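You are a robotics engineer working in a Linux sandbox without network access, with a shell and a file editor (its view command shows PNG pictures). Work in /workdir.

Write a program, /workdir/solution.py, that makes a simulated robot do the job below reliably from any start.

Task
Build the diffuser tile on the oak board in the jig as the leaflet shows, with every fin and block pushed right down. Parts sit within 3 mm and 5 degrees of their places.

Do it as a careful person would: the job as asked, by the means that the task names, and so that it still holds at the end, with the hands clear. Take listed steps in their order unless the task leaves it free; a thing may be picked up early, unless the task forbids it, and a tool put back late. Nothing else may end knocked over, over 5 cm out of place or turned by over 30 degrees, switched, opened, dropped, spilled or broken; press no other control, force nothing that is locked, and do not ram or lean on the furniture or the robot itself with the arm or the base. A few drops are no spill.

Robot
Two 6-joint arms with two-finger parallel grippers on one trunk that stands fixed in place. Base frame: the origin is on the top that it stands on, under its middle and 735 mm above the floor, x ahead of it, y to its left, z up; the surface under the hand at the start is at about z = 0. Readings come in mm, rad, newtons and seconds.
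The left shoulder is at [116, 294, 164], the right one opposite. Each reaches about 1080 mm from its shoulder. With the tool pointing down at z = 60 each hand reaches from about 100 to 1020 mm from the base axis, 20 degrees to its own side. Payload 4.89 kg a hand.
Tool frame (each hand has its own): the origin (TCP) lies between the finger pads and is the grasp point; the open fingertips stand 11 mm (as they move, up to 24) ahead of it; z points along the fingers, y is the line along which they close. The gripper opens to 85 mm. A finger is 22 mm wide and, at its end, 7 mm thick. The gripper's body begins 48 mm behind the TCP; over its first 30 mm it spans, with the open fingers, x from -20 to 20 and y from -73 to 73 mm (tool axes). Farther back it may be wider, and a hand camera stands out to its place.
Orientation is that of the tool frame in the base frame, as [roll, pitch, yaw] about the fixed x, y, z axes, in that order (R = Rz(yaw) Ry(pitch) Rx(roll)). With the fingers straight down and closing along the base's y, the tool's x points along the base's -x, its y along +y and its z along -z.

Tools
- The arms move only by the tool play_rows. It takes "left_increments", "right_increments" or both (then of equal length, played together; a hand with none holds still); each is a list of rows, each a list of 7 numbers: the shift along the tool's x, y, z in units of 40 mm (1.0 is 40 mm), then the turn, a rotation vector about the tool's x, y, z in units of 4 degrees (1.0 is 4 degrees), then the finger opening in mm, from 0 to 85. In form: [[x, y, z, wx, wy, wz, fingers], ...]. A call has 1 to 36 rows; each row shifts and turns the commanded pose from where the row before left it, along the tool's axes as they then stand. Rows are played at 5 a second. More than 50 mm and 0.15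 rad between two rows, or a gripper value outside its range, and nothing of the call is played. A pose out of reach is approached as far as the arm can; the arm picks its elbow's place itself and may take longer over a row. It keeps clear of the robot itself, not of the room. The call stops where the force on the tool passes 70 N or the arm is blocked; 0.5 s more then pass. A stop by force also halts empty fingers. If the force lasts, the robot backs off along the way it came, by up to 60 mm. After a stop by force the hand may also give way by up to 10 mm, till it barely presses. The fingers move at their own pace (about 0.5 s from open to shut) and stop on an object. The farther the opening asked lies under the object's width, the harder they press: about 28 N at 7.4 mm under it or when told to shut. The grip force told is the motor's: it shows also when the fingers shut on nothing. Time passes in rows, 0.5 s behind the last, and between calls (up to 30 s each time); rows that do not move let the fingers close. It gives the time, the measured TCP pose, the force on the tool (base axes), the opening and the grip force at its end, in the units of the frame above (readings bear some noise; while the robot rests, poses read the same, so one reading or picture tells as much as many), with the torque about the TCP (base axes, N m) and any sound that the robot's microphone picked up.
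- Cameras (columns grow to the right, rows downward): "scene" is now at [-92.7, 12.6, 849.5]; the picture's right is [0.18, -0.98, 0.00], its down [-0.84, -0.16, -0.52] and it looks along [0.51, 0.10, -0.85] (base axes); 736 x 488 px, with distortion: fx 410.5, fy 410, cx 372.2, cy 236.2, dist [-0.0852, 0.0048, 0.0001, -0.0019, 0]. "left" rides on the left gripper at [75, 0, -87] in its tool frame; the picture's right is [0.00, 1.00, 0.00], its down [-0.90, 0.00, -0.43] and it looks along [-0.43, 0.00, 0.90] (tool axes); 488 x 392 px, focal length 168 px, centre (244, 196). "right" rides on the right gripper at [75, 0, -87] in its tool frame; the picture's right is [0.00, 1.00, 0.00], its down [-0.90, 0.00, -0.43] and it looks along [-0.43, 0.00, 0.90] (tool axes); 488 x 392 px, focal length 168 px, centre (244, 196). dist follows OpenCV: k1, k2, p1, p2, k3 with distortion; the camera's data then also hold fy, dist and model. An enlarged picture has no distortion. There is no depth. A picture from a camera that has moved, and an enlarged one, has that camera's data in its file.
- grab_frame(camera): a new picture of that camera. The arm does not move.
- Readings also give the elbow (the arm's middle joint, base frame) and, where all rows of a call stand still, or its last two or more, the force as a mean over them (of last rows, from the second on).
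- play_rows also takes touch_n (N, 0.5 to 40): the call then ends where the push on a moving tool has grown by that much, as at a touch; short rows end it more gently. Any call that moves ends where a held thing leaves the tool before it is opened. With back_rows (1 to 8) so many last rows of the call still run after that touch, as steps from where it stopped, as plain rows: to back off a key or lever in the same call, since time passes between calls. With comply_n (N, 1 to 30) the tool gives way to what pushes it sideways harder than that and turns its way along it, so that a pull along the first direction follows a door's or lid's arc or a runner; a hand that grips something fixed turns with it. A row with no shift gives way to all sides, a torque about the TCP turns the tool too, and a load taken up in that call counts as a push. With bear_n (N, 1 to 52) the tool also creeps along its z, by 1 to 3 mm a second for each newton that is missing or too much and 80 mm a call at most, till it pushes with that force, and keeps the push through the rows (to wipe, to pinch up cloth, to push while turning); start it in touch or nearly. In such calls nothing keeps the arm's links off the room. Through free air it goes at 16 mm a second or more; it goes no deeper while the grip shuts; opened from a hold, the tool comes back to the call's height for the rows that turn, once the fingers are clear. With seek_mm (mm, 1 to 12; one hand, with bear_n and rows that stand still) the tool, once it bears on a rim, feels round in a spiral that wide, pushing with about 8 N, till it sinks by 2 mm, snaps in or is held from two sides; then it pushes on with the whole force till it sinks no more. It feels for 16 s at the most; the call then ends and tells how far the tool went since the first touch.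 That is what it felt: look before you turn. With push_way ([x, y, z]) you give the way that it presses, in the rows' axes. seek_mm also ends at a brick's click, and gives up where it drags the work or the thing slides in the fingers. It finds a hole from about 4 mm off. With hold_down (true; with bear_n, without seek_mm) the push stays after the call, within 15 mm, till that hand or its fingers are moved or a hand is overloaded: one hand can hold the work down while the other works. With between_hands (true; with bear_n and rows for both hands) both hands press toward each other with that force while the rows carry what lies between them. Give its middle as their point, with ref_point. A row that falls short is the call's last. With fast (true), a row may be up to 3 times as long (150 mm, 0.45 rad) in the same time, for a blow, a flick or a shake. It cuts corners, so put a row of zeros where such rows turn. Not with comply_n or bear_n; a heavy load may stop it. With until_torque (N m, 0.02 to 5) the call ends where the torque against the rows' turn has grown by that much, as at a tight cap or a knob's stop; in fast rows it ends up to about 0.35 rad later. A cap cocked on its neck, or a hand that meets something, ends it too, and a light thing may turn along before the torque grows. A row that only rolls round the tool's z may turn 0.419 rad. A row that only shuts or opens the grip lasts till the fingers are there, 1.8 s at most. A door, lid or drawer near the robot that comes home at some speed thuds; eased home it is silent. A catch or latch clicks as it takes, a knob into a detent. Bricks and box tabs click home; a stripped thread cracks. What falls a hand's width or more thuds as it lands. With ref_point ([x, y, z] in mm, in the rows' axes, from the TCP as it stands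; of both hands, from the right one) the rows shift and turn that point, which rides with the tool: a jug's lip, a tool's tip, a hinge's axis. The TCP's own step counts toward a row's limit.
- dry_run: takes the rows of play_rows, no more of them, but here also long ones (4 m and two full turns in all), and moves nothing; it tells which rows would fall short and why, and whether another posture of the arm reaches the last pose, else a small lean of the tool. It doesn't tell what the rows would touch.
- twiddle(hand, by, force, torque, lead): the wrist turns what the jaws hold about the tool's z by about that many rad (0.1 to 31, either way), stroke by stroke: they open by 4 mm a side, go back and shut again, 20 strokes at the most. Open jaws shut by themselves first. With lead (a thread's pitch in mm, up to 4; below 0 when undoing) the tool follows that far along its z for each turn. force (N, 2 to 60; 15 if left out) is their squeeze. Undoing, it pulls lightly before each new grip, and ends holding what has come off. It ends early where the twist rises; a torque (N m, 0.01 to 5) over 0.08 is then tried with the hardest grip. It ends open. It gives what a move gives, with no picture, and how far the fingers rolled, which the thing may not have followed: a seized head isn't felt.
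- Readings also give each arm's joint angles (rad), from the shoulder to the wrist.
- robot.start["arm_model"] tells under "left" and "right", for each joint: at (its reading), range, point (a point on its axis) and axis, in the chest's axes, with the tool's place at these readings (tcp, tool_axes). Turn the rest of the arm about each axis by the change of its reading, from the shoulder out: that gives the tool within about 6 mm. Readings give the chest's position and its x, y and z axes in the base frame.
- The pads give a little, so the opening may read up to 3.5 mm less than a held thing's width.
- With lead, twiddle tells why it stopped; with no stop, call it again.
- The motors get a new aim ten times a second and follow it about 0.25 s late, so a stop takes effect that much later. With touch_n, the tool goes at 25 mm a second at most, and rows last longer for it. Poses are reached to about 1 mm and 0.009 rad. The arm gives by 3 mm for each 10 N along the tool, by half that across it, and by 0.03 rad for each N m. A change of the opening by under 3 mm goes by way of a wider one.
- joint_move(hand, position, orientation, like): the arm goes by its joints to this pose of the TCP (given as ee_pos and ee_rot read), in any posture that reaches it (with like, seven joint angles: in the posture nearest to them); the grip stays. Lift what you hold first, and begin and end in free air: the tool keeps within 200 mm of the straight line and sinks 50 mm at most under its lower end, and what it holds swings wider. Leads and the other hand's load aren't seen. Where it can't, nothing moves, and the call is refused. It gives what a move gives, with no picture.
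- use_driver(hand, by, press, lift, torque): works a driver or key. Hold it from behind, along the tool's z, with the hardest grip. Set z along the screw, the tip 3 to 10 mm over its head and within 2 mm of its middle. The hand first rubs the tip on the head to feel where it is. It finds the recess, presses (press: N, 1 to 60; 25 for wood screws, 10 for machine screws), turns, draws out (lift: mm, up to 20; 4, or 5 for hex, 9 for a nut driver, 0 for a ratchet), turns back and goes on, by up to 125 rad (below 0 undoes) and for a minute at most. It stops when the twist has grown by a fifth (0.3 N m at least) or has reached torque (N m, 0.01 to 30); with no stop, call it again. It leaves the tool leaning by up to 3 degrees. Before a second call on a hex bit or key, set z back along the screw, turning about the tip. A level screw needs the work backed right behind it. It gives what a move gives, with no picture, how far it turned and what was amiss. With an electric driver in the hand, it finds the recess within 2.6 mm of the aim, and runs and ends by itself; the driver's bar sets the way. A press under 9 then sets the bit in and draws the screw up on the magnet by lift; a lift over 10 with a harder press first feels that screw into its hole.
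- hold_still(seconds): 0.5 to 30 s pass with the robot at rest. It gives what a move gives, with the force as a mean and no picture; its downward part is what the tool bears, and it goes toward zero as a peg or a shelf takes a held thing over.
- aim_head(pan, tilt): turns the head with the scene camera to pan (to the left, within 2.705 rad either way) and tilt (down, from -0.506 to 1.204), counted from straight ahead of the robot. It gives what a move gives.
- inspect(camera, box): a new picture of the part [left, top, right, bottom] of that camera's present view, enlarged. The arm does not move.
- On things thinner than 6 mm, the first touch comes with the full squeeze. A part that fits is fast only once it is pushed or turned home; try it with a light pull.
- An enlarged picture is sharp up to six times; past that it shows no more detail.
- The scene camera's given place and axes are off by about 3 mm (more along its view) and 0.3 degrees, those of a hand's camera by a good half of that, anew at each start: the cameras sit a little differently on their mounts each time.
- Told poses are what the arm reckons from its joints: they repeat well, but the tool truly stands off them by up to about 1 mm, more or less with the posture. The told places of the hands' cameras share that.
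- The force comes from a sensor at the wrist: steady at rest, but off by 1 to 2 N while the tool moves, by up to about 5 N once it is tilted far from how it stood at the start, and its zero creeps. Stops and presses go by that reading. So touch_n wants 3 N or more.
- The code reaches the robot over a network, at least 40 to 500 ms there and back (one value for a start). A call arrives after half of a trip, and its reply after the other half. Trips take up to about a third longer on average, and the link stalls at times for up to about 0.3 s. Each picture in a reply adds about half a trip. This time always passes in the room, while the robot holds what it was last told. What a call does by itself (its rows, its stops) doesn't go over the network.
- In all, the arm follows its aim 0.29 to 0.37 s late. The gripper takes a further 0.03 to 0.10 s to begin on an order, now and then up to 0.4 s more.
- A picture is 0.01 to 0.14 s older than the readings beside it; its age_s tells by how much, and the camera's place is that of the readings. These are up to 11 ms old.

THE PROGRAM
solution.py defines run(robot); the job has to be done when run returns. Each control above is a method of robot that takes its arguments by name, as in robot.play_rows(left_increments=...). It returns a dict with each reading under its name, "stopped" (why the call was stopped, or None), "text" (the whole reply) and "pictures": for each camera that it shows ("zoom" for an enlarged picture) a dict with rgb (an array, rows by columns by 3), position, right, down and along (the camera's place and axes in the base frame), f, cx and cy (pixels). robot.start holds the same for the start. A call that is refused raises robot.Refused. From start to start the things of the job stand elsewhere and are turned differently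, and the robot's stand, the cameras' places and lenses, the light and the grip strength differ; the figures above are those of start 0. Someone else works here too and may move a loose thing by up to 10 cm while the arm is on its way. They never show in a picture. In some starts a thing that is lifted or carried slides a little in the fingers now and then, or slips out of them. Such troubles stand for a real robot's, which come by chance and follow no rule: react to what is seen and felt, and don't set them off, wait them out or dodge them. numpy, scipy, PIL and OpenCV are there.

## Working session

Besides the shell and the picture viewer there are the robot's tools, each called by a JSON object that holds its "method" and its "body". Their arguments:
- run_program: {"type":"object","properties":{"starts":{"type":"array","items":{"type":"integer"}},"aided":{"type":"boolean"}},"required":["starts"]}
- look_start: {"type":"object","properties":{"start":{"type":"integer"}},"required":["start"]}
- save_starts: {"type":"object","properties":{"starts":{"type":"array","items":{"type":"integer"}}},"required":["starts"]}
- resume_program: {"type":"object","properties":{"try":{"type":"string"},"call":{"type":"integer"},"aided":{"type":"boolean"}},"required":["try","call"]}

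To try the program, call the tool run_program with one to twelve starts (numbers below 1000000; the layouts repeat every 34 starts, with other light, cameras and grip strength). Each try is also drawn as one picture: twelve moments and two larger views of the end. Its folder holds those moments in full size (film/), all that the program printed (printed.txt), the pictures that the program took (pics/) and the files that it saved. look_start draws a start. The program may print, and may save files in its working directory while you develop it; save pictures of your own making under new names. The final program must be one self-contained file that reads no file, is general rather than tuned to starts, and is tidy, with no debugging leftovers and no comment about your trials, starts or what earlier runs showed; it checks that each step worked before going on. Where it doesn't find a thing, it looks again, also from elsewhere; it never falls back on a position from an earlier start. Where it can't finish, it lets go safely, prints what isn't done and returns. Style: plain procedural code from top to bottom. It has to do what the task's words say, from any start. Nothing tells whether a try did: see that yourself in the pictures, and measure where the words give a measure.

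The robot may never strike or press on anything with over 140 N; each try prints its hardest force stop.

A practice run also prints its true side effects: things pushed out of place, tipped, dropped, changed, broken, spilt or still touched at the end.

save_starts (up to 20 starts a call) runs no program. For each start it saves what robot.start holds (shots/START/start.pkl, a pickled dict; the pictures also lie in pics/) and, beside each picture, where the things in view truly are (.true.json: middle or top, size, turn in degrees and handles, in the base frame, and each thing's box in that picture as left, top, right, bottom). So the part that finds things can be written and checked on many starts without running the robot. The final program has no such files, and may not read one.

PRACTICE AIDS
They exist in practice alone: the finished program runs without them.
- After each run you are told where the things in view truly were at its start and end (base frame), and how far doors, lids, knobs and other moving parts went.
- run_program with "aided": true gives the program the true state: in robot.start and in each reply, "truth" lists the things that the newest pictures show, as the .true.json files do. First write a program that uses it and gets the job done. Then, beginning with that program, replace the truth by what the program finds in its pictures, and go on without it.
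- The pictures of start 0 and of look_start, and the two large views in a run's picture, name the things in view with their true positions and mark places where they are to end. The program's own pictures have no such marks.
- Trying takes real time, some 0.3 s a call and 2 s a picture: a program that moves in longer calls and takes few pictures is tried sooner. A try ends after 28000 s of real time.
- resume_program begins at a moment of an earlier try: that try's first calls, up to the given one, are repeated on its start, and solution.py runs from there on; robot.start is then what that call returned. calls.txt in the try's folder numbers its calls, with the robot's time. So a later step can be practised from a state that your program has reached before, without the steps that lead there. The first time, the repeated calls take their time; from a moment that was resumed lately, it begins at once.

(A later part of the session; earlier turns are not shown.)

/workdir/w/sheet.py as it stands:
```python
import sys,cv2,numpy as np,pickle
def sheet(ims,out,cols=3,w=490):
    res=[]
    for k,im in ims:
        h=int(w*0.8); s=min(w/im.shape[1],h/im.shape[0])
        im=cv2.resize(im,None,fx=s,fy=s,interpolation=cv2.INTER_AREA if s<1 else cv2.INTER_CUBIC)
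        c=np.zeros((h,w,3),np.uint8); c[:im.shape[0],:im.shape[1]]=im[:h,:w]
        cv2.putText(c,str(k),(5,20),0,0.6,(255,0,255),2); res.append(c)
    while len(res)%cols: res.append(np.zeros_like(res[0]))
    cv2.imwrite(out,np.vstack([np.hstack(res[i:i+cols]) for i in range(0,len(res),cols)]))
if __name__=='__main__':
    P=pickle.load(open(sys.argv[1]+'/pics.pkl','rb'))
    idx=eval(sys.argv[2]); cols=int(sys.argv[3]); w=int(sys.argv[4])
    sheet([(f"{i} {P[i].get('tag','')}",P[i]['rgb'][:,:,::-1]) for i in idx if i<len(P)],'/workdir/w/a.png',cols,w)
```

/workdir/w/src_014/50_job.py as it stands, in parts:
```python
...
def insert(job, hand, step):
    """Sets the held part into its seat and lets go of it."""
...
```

```bash
cd /workdir && sed -n 1,5p runs/044_start228/calls.txt | cut -c1-250; awk 'NR>=170 && NR<=330' runs/044_start228/calls.txt | cut -c1-150; ls runs/044_start228/pics | grep png | tr '\n' ' '
```

```text
1 1.8 s play_rows
2 4.1 s play_rows
3 10.3 s play_rows
4 10.6 s grab_frame
5 14.1 s play_rows
170 378.3 s play_rows
171 383.0 s play_rows
172 384.1 s play_rows
173 385.2 s play_rows
174 388.7 s play_rows
175 390.2 s play_rows
176 391.3 s play_rows
177 393.1 s play_rows
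178 395.2 s play_rows
179 399.6 s play_rows
180 403.3 s play_rows
181 404.4 s play_rows
182 405.6 s play_rows
183 405.9 s inspect
184 408.6 s play_rows
185 409.0 s inspect
186 411.5 s play_rows
187 411.8 s inspect
188 422.3 s play_rows
189 423.4 s play_rows
190 426.7 s play_rows
191 430.5 s play_rows
192 431.6 s play_rows
193 437.9 s play_rows
194 439.6 s play_rows
195 442.2 s play_rows
196 443.9 s play_rows
197 444.2 s inspect
198 447.0 s play_rows
199 448.1 s play_rows
200 448.4 s inspect
201 451.2 s play_rows
202 451.5 s inspect
203 461.6 s play_rows
204 461.9 s inspect
205 466.5 s play_rows
206 472.2 s play_rows
207 473.4 s play_rows
208 474.5 s play_rows
209 477.8 s play_rows
210 480.9 s play_rows
211 482.0 s play_rows
212 483.7 s play_rows
213 486.2 s play_rows
214 491.9 s play_rows
215 496.0 s play_rows
216 496.3 s inspect
217 498.9 s play_rows
218 499.2 s inspect
219 501.9 s play_rows
220 502.2 s inspect
221 511.6 s play_rows
222 512.8 s play_rows
223 513.1 s inspect
224 515.5 s play_rows
225 515.8 s inspect
226 518.5 s play_rows
227 518.8 s inspect
228 521.4 s play_rows
229 521.7 s inspect
230 531.6 s play_rows
231 537.4 s play_rows
232 538.5 s play_rows
233 539.6 s play_rows
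234 542.9 s play_rows
235 546.2 s play_rows
236 547.3 s play_rows
237 549.1 s play_rows
238 551.6 s play_rows
239 557.2 s play_rows
240 561.3 s play_rows
241 561.6 s inspect
242 566.0 s play_rows
243 566.3 s inspect
244 568.9 s play_rows
245 570.0 s play_rows
246 570.3 s inspect
247 580.4 s play_rows
248 581.5 s play_rows
249 584.9 s play_rows
250 589.6 s play_rows
251 590.8 s play_rows
252 597.1 s play_rows
253 599.2 s play_rows
254 601.7 s play_rows
255 603.7 s play_rows
256 604.0 s inspect
257 608.4 s play_rows
258 608.7 s inspect
259 611.3 s play_rows
260 612.4 s play_rows
261 612.7 s inspect
262 624.2 s play_rows
263 625.3 s play_rows
264 628.6 s play_rows
265 632.3 s play_rows
266 633.5 s play_rows
267 639.8 s play_rows
268 641.9 s play_rows
269 644.4 s play_rows
270 646.2 s play_rows
271 647.3 s play_rows
272 647.6 s inspect
273 652.0 s play_rows
274 653.1 s play_rows
275 653.4 s inspect
276 656.0 s play_rows
277 656.3 s inspect
278 666.7 s play_rows
279 667.0 s inspect
280 668.5 s play_rows
281 672.2 s play_rows
282 674.0 s play_rows
283 676.1 s play_rows
284 678.4 s play_rows
285 679.5 s play_rows
286 684.4 s play_rows
287 686.6 s play_rows
288 688.1 s play_rows
289 690.0 s play_rows
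290 692.3 s play_rows
291 694.0 s play_rows
292 695.3 s play_rows
293 697.5 s play_rows
294 698.6 s play_rows
295 698.9 s inspect
296 703.2 s play_rows
297 703.6 s inspect
298 705.9 s play_rows
299 707.0 s play_rows
300 707.3 s inspect
301 717.2 s play_rows
302 718.3 s play_rows
303 719.4 s play_rows
304 722.7 s play_rows
305 726.5 s play_rows
306 727.6 s play_rows
307 729.3 s play_rows
308 731.4 s play_rows
309 732.5 s play_rows
310 734.0 s play_rows
311 735.8 s play_rows
312 736.1 s inspect
313 738.9 s play_rows
314 740.0 s play_rows
315 740.3 s inspect
316 742.9 s play_rows
317 743.2 s inspect
318 752.6 s play_rows
319 753.8 s play_rows
320 757.2 s play_rows
321 760.7 s play_rows
322 761.8 s play_rows
323 763.5 s play_rows
324 765.6 s play_rows
325 768.6 s play_rows
326 771.9 s play_rows
327 774.9 s play_rows
328 776.6 s play_rows
329 778.5 s play_rows
330 781.0 s play_rows
000_left.png 000_right.png 000_scene.png 005_left.png 007_left.png 010_left.png 012_left.png 015_right.png 017_right.png 020_right.png 022_right.png 027_left.png 032_left.png 036_left.png 040_zoom.png 043_zoom.png 046_zoom.png 048_zoom.png 058_zoom.png 078_zoom.png 097_zoom.png 116_zoom.png 135_zoom.png 154_zoom.png 171_zoom.png 181_zoom.png 184_zoom.png 186_zoom.png 197_zoom.png 200_zoom.png 202_zoom.png 218_zoom.png 220_zoom.png 222_zoom.png 233_zoom.png 236_zoom.png 239_zoom.png 241_zoom.png 254_zoom.png 256_zoom.png 258_zoom.png 262_zoom.png 264_zoom.png 266_zoom.png 268_zoom.png 281_zoom.png 283_zoom.png 287_zoom.png 298_zoom.png 300_zoom.png 303_zoom.png 315_zoom.png 318_zoom.png 320_zoom.png 323_zoom.png 339_zoom.png 342_zoom.png 345_zoom.png 357_zoom.png 360_zoom.png 363_zoom.png 379_zoom.png 382_zoom.png 384_zoom.png 408_zoom.png 413_zoom.png 415_zoom.png 443_zoom.png 460_zoom.png 482_zoom.png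 500_zoom.png 517_zoom.png 533_zoom.png 552_zoom.png 572_zoom.png 589_zoom.png 602_zoom.png 623_zoom.png 640_zoom.png 651_zoom.png 
```

```bash
cd /workdir && sed -n 826,1623p solution.py
```

```text
def middle_of(part):
    return carry(part.pose, np.array([0, 0, SIZE[part.kind][2] / 2]))


def block_marks(half):
    """Points on a block's edges, with their axis and the normals beside them; on its faces, with normal and area."""
    edges, faces, unit = [], [], np.eye(3)
    for (a, b, c), s, t in itertools.product(((0, 1, 2), (1, 2, 0), (2, 0, 1)), (-1, 1), (-1, 1)):
        corner = s * unit[b] + t * unit[c]
        edges += [(half * (share * unit[a] + corner), a, s * unit[b], t * unit[c]) for share in (-0.6, 0, 0.6)]
        faces += [(half * (side * unit[a] + 0.7 * corner), side * unit[a], half[b] * half[c]) for side in (-1, 1)]
    return edges, faces, grid(*np.outer(half - 3, (-1, 0, 1)))


def fin_marks(half, up):
    """The same for a fin whose slots open toward up."""
    edges, faces, unit = [], [], np.eye(3)
    for side in (unit[1], -unit[1]):
        plain, slotted = side * half - up * half, side * half + up * half
        edges += [(plain + x * unit[0], 0, side, -up) for x in (-76, -52, -20, 20, 52, 76)]
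        edges += [(slotted + x * unit[0], 0, side, up) for x in (-78, -56, -38, 0, 38, 56, 78)]
        for way in (unit[0], -unit[0]):
            wall = slotted + way * SLOT_WIDTH / 2 - up * SLOT_DEPTH / 2
            edges += [((side + way + share * up) * half, 2, side, way) for share in (-0.7, -0.25, 0.25, 0.7)]
            edges += [(wall + x * unit[0], 2, side, side) for x in LANES]
        faces += [((side + share * up) * half + x * unit[0], side, half[0] * half[2] / 2.5)
                  for x in (-79, -47, 0, 47, 79) for share in (-0.75, 0.75)]
    faces += [(way * half + x * unit[0], way, half[0] * half[1]) for x in (-79, -47, 47, 79) for way in (up, -up)]
    return edges, faces, grid((-77, -55, -39, -8, 8, 39, 55, 77), (-2, 2), (-13, 13))


def marks_on(kind):
    """Points about a part's middle by which it is told: on its edges, just outside them, on its faces, and inside."""
    half, up = np.array(SIZE[kind]) / 2, np.array([0, 0, 1 if kind == "birch" else -1])
    edges, faces, inner = block_marks(half) if kind in BLOCKS else fin_marks(half, up)
    points, axes, normals, others = (np.array(column) for column in zip(*edges))
    spots, facing, areas = (np.array(column) for column in zip(*faces))
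    all_normals = np.vstack([normals, facing])
    return Record(points=np.vstack([points, points + 3 * (normals + others), spots]), axes=axes, others=others,
                  normals=all_normals, depths=(np.vstack([points, spots]) * all_normals).sum(1),
                  areas=areas / (4 * np.prod(np.sort(half)[1:])), inner=inner, half=half)


def unexplained(job, view, kind, part=None):
    """Pixels that have this kind's colour, and those of them that no other known thing accounts for."""
    if kind in FINS:
        own = np.isin(view.shades, (WOOD, SHADE["yellow"], SHADE["red"]))
        alike = [thing for thing in job.fixtures + job.parts if thing.kind not in ("door", "teal")]
    else:
        own = wood_as_yellow(job, view).shades == SHADE[kind]
        alike = [thing for thing in job.fixtures + job.parts if thing.kind == kind]
    return own, own & ~silhouettes(view, [swollen(thing, 5) for thing in without(alike, part)])


def evidence(job, view, part):
    """Adds to a view how far each pixel is from an edge in each of eight directions, and what its colour says."""
    picture = cv2.GaussianBlur(np.sqrt(view.rgb.astype(np.float32) + 4), (0, 0), 1.1)
    across, down = (cv2.Sobel(picture, cv2.CV_32F, dx, 1 - dx) for dx in (1, 0))
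    strongest = np.hypot(across, down).argmax(2)[..., None]
    across, down = (np.take_along_axis(slope, strongest, 2)[..., 0] for slope in (across, down))
    lines = (cv2.Canny((100 * across).astype(np.int16), (100 * down).astype(np.int16), 80, 150, L2gradient=True) > 0)
    lines &= view.shades != UNSEEN
    direction = np.arctan2(across, -down)
    blanks = [~lines | (np.cos(2 * direction - k * np.pi / 4) < 0.75) for k in range(8)]
    view.gaps = [cv2.distanceTransform(np.uint8(blank), cv2.DIST_L2, 3) for blank in blanks]
    own, fresh = unexplained(job, view, part.kind, part)
    others = without(job.fixtures + job.parts, part)
    fins = silhouettes(view, [swollen(thing, 1) for thing in others if thing.kind in FINS])
    colour = np.select([fresh, own | (view.shades <= UNKNOWN), fins & (view.shades == WOOD)], [1.0, 0.0, -0.2], -1.5)
    view.colour = np.pad(cv2.GaussianBlur(colour, (0, 0), 1.5), 1)


def height_map(job, part, middle, rack):
    """A function that gives the top of the known things under points near middle, with racks taken to be that high."""
    heights = np.zeros((600, 600), np.float32)
    for thing in without(job.fixtures + job.parts, part):
        if thing.kind not in ("leaflet", "door"):
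            corners = carry(thing.pose, box(124, 128, rack) if thing.kind == "rack" else thing.corners)
            hull = cv2.convexHull((corners[:, 1::-1] - middle[1::-1] + 300).round().astype(np.int32))
            heights = np.maximum(heights, cv2.fillConvexPoly(np.zeros_like(heights), hull, corners[:, 2].max()))

    def under(points):
        cells = np.clip(points[..., :2] - middle[:2] + 300.5, 0, 599).astype(int)
        return heights[cells[..., 0], cells[..., 1]]

    return under


def pose_scores(views, marks, turns, middles, heights, supports):
    """How well each pose's edges and colour fit the views, less what it sinks into things or floats."""
    inner = marks.inner @ turns.transpose(0, 2, 1) + middles[:, None]
    scores = (-0.1 * np.clip(heights(inner) - inner[..., 2], 0, 10).mean(1)
              - 0.01 * np.clip((inner[..., 2] - supports(inner)).min(1) - 9, 0, 20))
    count = len(marks.axes)
    for view in views:
        camera = inverse(view.tool @ view.mount)
        axes, centres = (camera[:3, :3] @ turns).transpose(0, 2, 1), carry(camera, middles)
        local = marks.points @ axes + centres[:, None]
        rays = local[..., :2] / local[..., 2:]
        pixels = np.clip(rays * view.f + view.centre + 1.5, 0, np.array(view.colour.shape[::-1]) - 1).astype(int)
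        columns, rows = pixels[..., 0], pixels[..., 1]
        eye = -np.einsum("nij,nj->ni", axes, centres)
        facing = eye @ marks.normals.T - marks.depths
        facing_too = eye @ marks.others.T - (marks.points[:count] * marks.others).sum(1)
        shown = np.add(facing[:, :count] > 0, facing_too > 0, dtype=int)
        along = axes[:, marks.axes, :2] - rays[:, :count] * axes[:, marks.axes, 2:]
        direction = np.round(np.arctan2(along[..., 1], along[..., 0]) * 8 / np.pi).astype(int) % 8
        colour = view.colour[rows[:, count:], columns[:, count:]]
        on_edges = view.nearness[direction, rows[:, :count], columns[:, :count]] * (shown > 0)
        spilling = np.maximum(colour[:, :count], 0) * (shown == 1)
        on_colour = (colour[:, count:] * np.maximum(facing[:, count:], 0)) @ marks.areas / np.linalg.norm(eye, axis=1)
        scores += ((on_edges - 0.7 * spilling).mean(1) / 0.7 + 0.3 * on_colour) / len(views)
    return scores


def resting_poses(part, marks, supports, count, chance):
    """Random turns and middles in which the part might have come to rest near its pose."""
    def sometimes(share, values):
        return values * (chance.random(count) < share)

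    quarter = chance.choice((-1, 0, 1), count) * np.pi / 2
    spread = (0.6, 0.15) if part.kind in FINS else (0.5, 0.5)
    yaw = yaw_of(part.pose) + chance.normal(0, 0.15, count) + sometimes(0.5, chance.uniform(-np.pi, np.pi, count))
    pitch = sometimes(0.4, chance.normal(0, spread[1], count))
    roll = quarter + sometimes(0.5, chance.normal(0, spread[0], count))
    turns = Rotation.from_euler("ZYX", np.c_[yaw, pitch, roll]).as_matrix()
    middles = middle_of(part) + chance.normal(0, 1, (count, 3)) * chance.choice((25, 60), (count, 1))
    feet = middles + (turns @ (chance.uniform(-1, 1, (count, 3, 1)) * marks.half[:, None]))[..., 0]
    middles[:, 2] = supports(feet) + np.abs(turns[:, 2]) @ marks.half
    return turns, middles


def fit_part(job, views, part):
    """The best of many random poses, each bettered in ever smaller steps; gives the pose and its score."""
    chance, marks, flip = np.random.default_rng(0), marks_on(part.kind), np.pi if part.kind in FINS else np.pi / 2
    heights, supports = (height_map(job, part, middle_of(part), rack) for rack in (RACK_FLOOR, RACK_TOP))
    turns, middles = resting_poses(part, marks, supports, 90000, chance)
    for view in views:
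        evidence(job, view, part)
    for keep, stride, blur in ((600, 4, 8), (200, 3, 6), (60, 2, 4), (20, 1.2, 3), (8, 0.6, 2.5), (4, 0.3, 2.5)):
        for view in views:
            near = [np.exp(-np.minimum(gap / blur, 9) ** 2) for gap in view.gaps]
            near = [(each - cv2.blur(each, (41, 41)) - 0.1) * (view.shades != UNSEEN) for each in near]
            view.nearness = np.array([np.pad(each, 1) for each in near])
        scores = np.concatenate([pose_scores(views, marks, turns[k:k + 5000], middles[k:k + 5000], heights, supports)
                                 for k in range(0, len(turns), 5000)])
        best = np.argsort(-scores)[:keep]
        turns, middles, tries = turns[best], middles[best], min(6000 // keep, 150)
        for _ in range(6):
            steps = chance.normal(0, stride, (keep, tries, 6)) * (chance.random((keep, tries, 6)) < 0.5)
            spins = steps[..., 3:] / np.hypot(marks.half[[1, 2, 0]], marks.half[[2, 0, 1]])
            # The first steps keep the pose, flip it about each axis, and slide it far along its length.
            steps[:, 0], spins[:, :5] = 0, np.vstack([(0, 0, 0), flip * np.eye(3), (0, 0, 0)])
            steps[:, 4, 0] *= 8
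            spun = Rotation.from_rotvec(spins.reshape(-1, 3)).as_matrix()
            new_turns = turns[:, None] @ spun.reshape(keep, tries, 3, 3)
            new_middles = middles[:, None] + steps[..., :3] @ turns.transpose(0, 2, 1)
            scores = pose_scores(views, marks, new_turns.reshape(-1, 3, 3), new_middles.reshape(-1, 3), heights,
                                 supports).reshape(keep, tries)
            best = np.arange(keep), scores.argmax(1)
            turns, middles, scores = new_turns[best], new_middles[best], scores[best]
    pose = shift(*middles[scores.argmax()])
    pose[:3, :3] = turns[scores.argmax()]
    return pose @ shift(0, 0, -marks.half[2]), scores.max()


def levelled(part):
    """The part's pose, made exact if it lies squarely on the table or stands in a rack."""
    half = np.array(SIZE[part.kind]) / 2
    pose = part.pose @ shift(0, 0, half[2])
    if part.kind in BLOCKS and pose[2, 2] < 0:
        pose = pose @ turn(np.pi, 0, 0)
    axis = np.abs(pose[2, :3]).argmax()
    lean = np.cross(pose[:3, axis] * np.sign(pose[2, axis]), (0, 0, 1))
    wobble = np.delete(np.abs(pose[2, :3]) * half, axis).max()
    for floor in (0, RACK_FLOOR) if part.kind in FINS and axis == 2 else (0,):
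        if wobble < 4.5 and np.linalg.norm(lean) < 0.17 and abs(pose[2, 3] - half[axis] - floor) < 3.5:
            pose = shift(*pose[:2, 3], floor + half[axis]) @ turn(*lean) @ shift(*-pose[:3, 3]) @ pose
            break
    return pose @ shift(0, 0, -half[2])


def locate(job, part):
    """Finds a part near where it was last known to be, from three sides; forgets it if it is not there."""
    for attempt in range(3):
        point = np.r_[middle_of(part)[:2], 20]
        bearings = yaw_of(part.pose) + np.pi / 2 + attempt + np.arange(3) * 2 * np.pi / 3
        views = [look_at(job, point, job.builders[0], 170 + 50 * attempt, aside, WIDE_WINDOW)
                 for aside in 80 * np.c_[np.cos(bearings), np.sin(bearings)]]
        views = [view for view in views if view]
        if len(views) > 1:
            hide_leaflets(job, views)
            pose, score = fit_part(job, views, part)
            if score > (0.3 if part.kind in FINS else 0.36) and on_table(job, pose):
                part.pose, part.lost = pose, False
                part.pose = levelled(part)
                if np.linalg.norm((middle_of(part) - point)[:2]) < 80:
                    return
    if part.lost:
        job.parts = without(job.parts, part)


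def look_for(job, kind):
    """Looks over the next stretch of the table for a missing part."""
    y, x = grid((-60, -240), (0, -300, 300, -550, 550))[job.searches % 10]
    hand = job.builders[0] if job.searches // 10 % 2 == 0 else OTHER[job.builders[0]]
    job.searches += 1
    view = look_at(job, carry(job.board, np.array([x, y, 0])), hand, 330)
    if view is None:
        return
    hide_leaflets(job, [view])
    if kind in BLOCKS:
        find_blocks(job, [view], job.board @ shift(x, y, 0), (330, 330), (3, 6))
    camera = view.tool @ view.mount
    _, _, blobs, centres = cv2.connectedComponentsWithStats(np.uint8(unexplained(job, view, kind)[1]))
    for k in np.argsort(-blobs[1:, cv2.CC_STAT_AREA])[:3] + 1:
        ray = camera[:3, :3] @ np.r_[(centres[k] - view.centre) / view.f, 1]
        place = spot(*(camera[:3, 3] + ray * (15 - camera[2, 3]) / ray[2])[:2], 0, 0)
        if blobs[k, cv2.CC_STAT_AREA] > 100 and ray[2] < -0.6 and on_table(job, place):
            job.parts.append(new_part(kind, place))
            job.parts[-1].lost = True
            return


# ---------------------------------------------------------------- choosing a grasp
# A stance is the box that a part fills when one of its faces is down: its pose, its size, and the part's pose in it.

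HOVER = 80
UPRIGHT, ON_ITS_SIDE = [(0, 0, 0)], [(np.pi / 2, 0, 0), (-np.pi / 2, 0, 0), (0, np.pi / 2, 0)]
PITCHES = np.radians([0, 15, -15, 30, -30, 45, -45, 53, -53, 60, -60, 67, -67])
SKEWS = np.radians([0, 8, -8, 16, -16, 24, -24])
# The gap that the fingers must have around a part, by how often no grasp was found for it.
LEAST_GAPS = (1, 0, 0, 0, -1, -2, -2)
MOST_STUCK = len(LEAST_GAPS) - 1


def stands_well(part):
    return part.pose[2, 2] > 0.999 and part.pose[2, 3] < RACK_FLOOR + 1 and part.misses < 2


def on_board(job, part):
    length, width, height = SIZE[part.kind]
    points = grid(np.linspace(-length / 2, length / 2, 9), (-width / 2, width / 2), (0, height))
    return np.abs(carry(inverse(job.board) @ part.pose, points)[:, :2]).max(1).min() < 100


def lies_flat(part):
    return part.kind in FINS and abs(part.pose[2, 1]) > 0.9999 and middle_of(part)[2] < 4


def stances(part, tips):
    size = np.array(SIZE[part.kind])
    alike = [turn(0, 0, k * np.pi) for k in range(2)]
    if part.kind in BLOCKS:
        flips = np.eye(4), shift(0, 0, size[2]) @ turn(np.pi, 0, 0)
        alike = [flip @ turn(0, 0, k * np.pi / 2) for flip in flips for k in range(4)]
    for tip, same in itertools.product(tips, alike):
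        extent = np.abs(turn(*tip)[:3, :3] @ size).round()
        lie = shift(0, 0, extent[2] / 2) @ turn(*tip) @ shift(0, 0, -size[2] / 2)
        if extent[2] < 100:
            yield part.pose @ same @ inverse(lie), extent, lie


def grip_on(size, pitch=0, offset=0):
    """The tool's pose in the frame of a box that it holds by the top, closing along the box's y."""
< truncated lines 266-498 >
... []
    for angle, length in grid((0, np.pi), [50]) if size[1] < 10 else grid(np.arange(16) * np.pi / 8, (45, 90)):
        move = length * turn(0, 0, yaw_of(frame) + angle)[:3, 0]
        rooms = room_around(things, rim + np.linspace(0, move, 7)[:, None])
        if rooms.min() > min(rooms[0].min(), 0) - 4:
            freed = bool(onward_plans(job, part, shift(*move) @ part.pose))
            moves.append((rooms[-1].clip(max=30).mean() + 30 * freed, move))
    moves.sort(key=lambda option: -option[0])
    contacts = ((60, 0), (60, 40), (60, -40), (14, 60), (14, -60)) if size[0] > 100 else ((14, 0),)
    hands = sorted(SIDE, key=lambda hand: distance(job.aim[hand], frame))
    for (_, move), (opening, offset), hand, facing in itertools.product(moves, contacts, hands, (1, -1)):
        top = spot(*carry(frame, np.array([offset, 0, size[2]])), yaw_of(frame) + facing * np.pi / 2)
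        tool = top @ DOWN @ shift(0, 0, -fingertip(opening))
        path = [shift(*share * move) @ raised(tool, rise) for share in (0, 0.5, 1) for rise in (4, HOVER)]
        if room_for(job, hand, path, opening, skip=part) > 1:
            yield Record(hand=hand, part=part, opening=opening, tool=tool, move=move)


def make_room(job, part):
    """Slides a part that the fingers cannot get round, or else a part that hems it in."""
    nearest = sorted(job.parts, key=lambda other: np.linalg.norm(middle_of(other) - middle_of(part)))[:2]
    nearest = [other for other in nearest if distance(other.pose, part.pose) < 90]
    plan = next((plan for other in nearest for plan in drag_plans(job, other)), None)
    if plan:
        job.opening[plan.hand] = plan.opening
        go(job, plan.hand, raised(plan.tool, HOVER), [plan.tool])
        if straight(job, plan.hand, raised(plan.tool, -8), 4, touch_n=4):
            plan.part.pose = shift(*plan.move) @ plan.part.pose
            straight(job, plan.hand, shift(*plan.move) @ job.aim[plan.hand], 4, bear_n=7)
        straight(job, plan.hand, raised(job.aim[plan.hand], HOVER), 15)


def free_hands(job):
    """After a setback: lifts both hands, and puts what one still holds on the table or back where it came from."""
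    for hand in SIDE:
        if not job.load[hand] and job.opening[hand] < job.reading[hand + "_width"] - 2:
            set_fingers(job, hand, min(job.reading[hand + "_width"] + 14, 85))
        if job.aim[hand][2, 3] < 149:
            straight(job, hand, raised(job.aim[hand], 150 - job.aim[hand][2, 3]), 15)
    for load in filter(None, list(job.load.values())):
        rest = resting_place(job, load)
        set_down(job, load.hand, load.tool if rest is None else rest)
        load.part.lost = True


# ---------------------------------------------------------------- building

def push(job, hand, goal, force):
    """Goes down to a pose, and on after each touch for as long as that gains ground; gives what is left to go."""
    for _ in range(5):
        before = job.aim[hand][2, 3]
        if not straight(job, hand, raised(job.aim[hand], goal[2, 3] - before), 3, touch_n=force):
            break
        if before - job.aim[hand][2, 3] < 0.6:
            break
    return tool_pose(job.reading, hand)[2, 3] - goal[2, 3]


def press(job, hand, top, force):
    """Shuts the fingers and presses with their tips on a point; gives how far above it they came to rest."""
    point = spot(*top[:3, 3], yaw_of(job.aim[hand]) + np.pi) @ DOWN @ shift(0, 0, -fingertip(0))
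    above = raised(point, job.aim[hand][2, 3] - point[2, 3])
    job.opening[hand] = 0
    play(job, hand, [between(job.aim[hand], above, k / 4) for k in range(1, 5)])
    return push(job, hand, raised(point, -7), force) - 7


def rub(job, hand, along):
    """Slides the pressing fingertips to and fro, so that a fin whose end rides on the end of its groove drops in."""
    offsets = np.interp(np.arange(1, 31), (0, 3, 8, 15, 25, 30), (0, 4, -4, 7, -7, 0))
    play(job, hand, [shift(*offset * along) @ job.aim[hand] for offset in offsets], bear_n=8)


def jiggle(job, hand, proud):
    """Takes hold of a walnut fin, eases it off the birch fin that it rides on, and tries it further along."""
    home = raised(job.aim[hand], -20 - proud)
    job.opening[hand] = 24
    straight(job, hand, raised(job.aim[hand], 8), 3)
    if not straight(job, hand, raised(home, proud), 5, touch_n=8):
        set_fingers(job, hand, 0)
        for offset in (2.5, -2.5, 4.5, -4.5):
            aside = home @ shift(offset, 0, 0)
            play(job, hand, [raised(job.aim[hand], 2), raised(job.aim[hand], 4), raised(aside, proud + 4)])
            proud = push(job, hand, raised(aside, -2), 12) - 2
            if proud < 5:
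                break
        set_fingers(job, hand, 24)
    straight(job, hand, raised(job.aim[hand], 34), 10)


def seat_tools(job, hand, step, part=None):
    """The poses in which the hand has room to hold the step's part in its seat, the handiest first."""
    options = []
    for half_turns in (0, 1):
        tool = job.boards.get(hand, job.board) @ step.seat @ turn(0, 0, half_turns * np.pi) @ grip_on(SIZE[step.kind])
        low = raised(tool, max(LATTICE_TOP + 24 - tool[2, 3], 0) + 12)
        gap = room_for(job, hand, [low, raised(low, HOVER)], 0, skip=part)
        swing = abs(posture_of(hand, low)[5] - posture_of(hand, job.aim[hand])[5])
        if gap > 2:
            options.append((4 * swing - 2 * min(gap, 12), tool))
    return [tool for _, tool in sorted(options, key=lambda option: option[0])]


def go_over_seat(job, hand, step, part):
    """Takes the hand to a height over the seat at which its part clears the tile; gives the tool's pose in the seat."""
    tools = seat_tools(job, hand, step, part)
    if not tools:
        raise Setback("the seat is out of reach")
    go(job, hand, raised(tools[0], 100 - step.seat[2, 3]), [raised(tools[0], 60 - step.seat[2, 3])])
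    return tools[0]


def insert_fin(job, hand, step):
    """Sets the held fin into its seat, feeling for the way in if it stands on the rim, and lets go of it."""
    home = go_over_seat(job, hand, step, job.load[hand].part)
    rim, entered, standing = (GROOVE_DEPTH, 3.5, 16) if step.kind == "birch" else (LATTICE_TOP - BOARD_TOP, 28, 28)
    settle(job, hand, raised(home, rim + 16))
    above = push(job, hand, raised(home, -2), 12) - 2
    if above > entered:
        play(job, hand, [job.aim[hand]] * 3, bear_n=12, seek_mm=4)
        above = job.aim[hand][2, 3] - home[2, 3]
    if above > standing:
        raise Setback(f"the {step.name} does not go in")
    let_go(job, hand, 18)


def insert_block(job, hand, step):
    """Sets the held block into its cell as deep as the fingers may go, and lets go unless it has caught on the rim."""
    home = go_over_seat(job, hand, step, job.load[hand].part)
    rim, tips = LATTICE_TOP - BOARD_TOP, home[2, 3] - fingertip(SIZE[step.kind][1]) - job.boards[hand][2, 3]
    end = max(LATTICE_TOP + 1.5 - tips, -2)
    settle(job, hand, raised(home, rim + 16))
    unloaded = job.reading[hand + "_ft_force"][2]
    left = push(job, hand, raised(home, end), 12)
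    caught = left > 10 if end < 0 else left > 2.5 or job.reading[hand + "_ft_force"][2] > unloaded + 3.5
    if left + end > rim - 3:
        play(job, hand, [job.aim[hand]] * 3, bear_n=12, seek_mm=4)
        caught = job.aim[hand][2, 3] - home[2, 3] > max(end + 2.5, 8)
    if caught:
        raise Setback(f"the {step.name} caught on the rim")
    let_go(job, hand, 10)


def press_firmly(job, hand, kind, top):
    """Presses ever harder on a part, working loose a fin that rides on something; gives how far it stands proud."""
    for force in (12, 25, 38):
        proud = press(job, hand, top, force)
        if kind == "birch" and 1.2 < proud < 8:
            rub(job, hand, top[:3, 0])
            proud = press(job, hand, top, force)
        if kind == "walnut" and 5 < proud < 24:
            jiggle(job, hand, proud)
            proud = press(job, hand, top, force)
        if not 1.2 < proud < 20:
            break
    return proud


def press_home(job, hand, step, part):
    """Presses the part right down with the fingertips, and checks by their height that it is."""
    top = job.boards[hand] @ step.seat @ shift(0, 0, SIZE[step.kind][2])
    part.lost, part.presses = True, part.presses + 1
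    straight(job, hand, raised(job.aim[hand], max(top[2, 3] + 34 - job.aim[hand][2, 3], 26)), 15)
    # A short block that sits askew would roll onto its side if it were pressed, so it is first felt for.
    proud = press(job, hand, top, 5) if step.kind == "yellow" and part.presses == 1 else 0
    if proud < 6:
        proud = press_firmly(job, hand, step.kind, top)
    straight(job, hand, raised(job.aim[hand], 130 - job.aim[hand][2, 3]))
    if abs(proud) > 1.8:
        raise Setback(f"the {step.name} is not right down")


def in_seat(job, part, step):
    """Whether a part that fell or was let go may stand in the step's seat, and wants pressing, not taking out."""
    seated = new_part(step.kind, job.board @ step.seat)
    x, y, z = middle_of(part) - middle_of(seated)
    axes = np.abs(inverse(seated.pose) @ part.pose)
    if part.kind != step.kind or np.hypot(x, y) > 7 or axes[2, 2] < 0.97 or (part.kind in FINS and axes[0, 0] < 0.99):
        return False
    return part.presses == 0 if part.lost else z < 17 and (part.presses < 2 or part.kind == "walnut")


def carry_out(job, step, plan):
    """Takes a part to its seat or to a better place, after a look at one that stands; gives it once it is seated."""
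    hand, part = plan.hand, plan.part
    job.failures.append((hand, plan.tool))  # counts against this grasp until it has worked
    if not stands_well(part):
        job.opening[hand] = plan.opening
        go(job, hand, backed(plan.tool, HOVER), [plan.tool])
    elif not just_seen(job, plan):
        return look_closely(job, plan)
    for other in itertools.filterfalse(stands_well, job.parts):
        other.lost = other.lost or distance(other.pose, part.pose) < 130
    grasp(job, plan)
    if plan.rest is None:
        (insert_fin if step.kind in FINS else insert_block)(job, hand, step)
        press_home(job, hand, step, part)
        return part
    return hand_over(job, hand) if plan.to_pass else set_down(job, hand, plan.rest)


def work_toward(job, step):
    """Does the next thing that the step needs; gives the part once it is right down in its seat."""
    for part in job.parts:
        if in_seat(job, part, step):
            part.pose, job.opening[job.builders[0]] = job.board @ step.seat, 0
            go_over_seat(job, job.builders[0], step, part)
            press_home(job, job.builders[0], step, part)
            return part
    for part in job.parts:
        if part.lost:
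            return locate(job, part)
    fallen = [part for part in job.parts if not stands_well(part)]
    in_the_way = [part for part in fallen if part.stuck < MOST_STUCK and on_board(job, part)]
    wanted = sorted((part for part in job.parts if part.kind == step.kind), key=stands_well)
    plan = choose_grasp(job, fallen) or (None if in_the_way else choose_grasp(job, wanted))
    if plan:
        return carry_out(job, step, plan)
    for part in in_the_way + wanted:
        if part.stuck < MOST_STUCK:
            part.stuck, part.lost = part.stuck + 1, True
            return make_room(job, part) if part.stuck > 1 else None
    return look_for(job, step.kind)


def do_step(job, step):
    job.builders = [hand for hand in job.boards if seat_tools(job, hand, step)] or list(job.boards)
    setbacks, tidy = 0, True
    for _ in range(180):
        try:
            if not tidy:
                free_hands(job)
            tidy, part = True, work_toward(job, step)
        except Setback as setback:
            print(f"{step.name}: {setback}")
            setbacks, tidy, part = setbacks + 1, False, None
        if part:
            job.parts = without(job.parts, part)
            job.fixtures.append(new_part(step.kind, job.board @ step.seat))
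            return
        if job.searches > 30:
            raise Setback(f"no {step.kind} part is found that a hand can take")
        if setbacks > 30:
            break
    raise Setback(f"gave up on the {step.name}")


def build_steps():
    """The parts in the leaflet's order, each with its seat in the board's frame."""
    steps = [Record(kind="birch", name=f"birch fin {k + 1}", seat=shift(0, -y, BOARD_TOP - GROOVE_DEPTH))
             for k, y in enumerate(LANES)]
    steps += [Record(kind="walnut", name=f"walnut fin {k + 1}", seat=spot(x, 0, BOARD_TOP, np.pi / 2))
              for k, x in enumerate(LANES)]
    for (row, kinds), y in zip(ROWS.items(), (PITCH, 0, -PITCH)):
        steps += [Record(kind=kind, name=f"{kind} block of the {row} row",
                         seat=spot((kinds.index(kind) - 1) * PITCH, y, BOARD_TOP, np.pi / 2)) for kind in BLOCKS]
    return steps


def choose_builders(job, steps):
    """The hand that gets to most of the work, and the other one too if only it gets to some fin or seat."""
    seats = {hand: np.array([bool(seat_tools(job, hand, step)) for step in steps]) for hand in SIDE}
    parts = {hand: np.array([bool(grasp_plans(job, hand, part)) for part in job.parts]) for hand in SIDE}
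    fins = np.array([part.kind in FINS for part in job.parts])
    first = max(SIDE, key=lambda hand: 10 * seats[hand].sum() + parts[hand] @ (1 + 2 * fins)
                - np.linalg.norm(job.board[:3, 3] - shoulder(hand)) / 1000)
    second = OTHER[first]
    needed = (seats[second] > seats[first]).any() or (parts[second] > parts[first])[fins].any()
    return [second, first] if needed else [first]


def finish(job):
    """Leaves both hands empty and clear of the work."""
    for _ in range(3):
        try:
            free_hands(job)
            for hand in SIDE:
                straight(job, hand, raised(job.aim[hand], max(200 - job.aim[hand][2, 3], 0)))
            return
        except Setback as setback:
            print(f"While clearing the hands: {setback}")


def run(robot):
    job = Record(robot=robot, reading=robot.start, aim={hand: tool_pose(robot.start, hand) for hand in SIDE},
                 opening=dict.fromkeys(SIDE, 85), load=dict.fromkeys(SIDE), mount=dict.fromkeys(SIDE, MOUNT),
                 tints={hand: [] for hand in SIDE}, leaflets=[], fixtures=[], parts=[], failures=[], searches=0,
                 boards={}, room_behind=TABLE_BEHIND)
    steps = build_steps()
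    try:
        survey(job)
        for hand in choose_builders(job, steps):
            if not any(calibrate(job, hand, height) for height in (140, 170, 125)):
                raise Setback("the grooves were not made out")
        while steps:
            do_step(job, steps[0])
            steps.pop(0)
        print("The tile is built.")
    except (Setback, robot.Refused) as setback:
        print(f"Stopped: {setback}. Not done: {', '.join(step.name for step in steps)}.")
    finish(job)
```

```bash
cd /workdir && python3 - <<'E'
import cv2,glob,numpy as np,sys
sys.path.insert(0,'w')
from sheet import sheet
d='runs/044_start228/pics/'
ns=[171,181,184,186,197,200,202,218,220,222,233,236,239,241,254,256,258,262,264,266,268,281,283,287,298,300,303,315,318,320,323,339,342,345,357,360]
sheet([(n,cv2.imread(d+f'{n:03d}_zoom.png')) for n in ns],'w/a.png',6,320)
E
```

```text
(no output)
```

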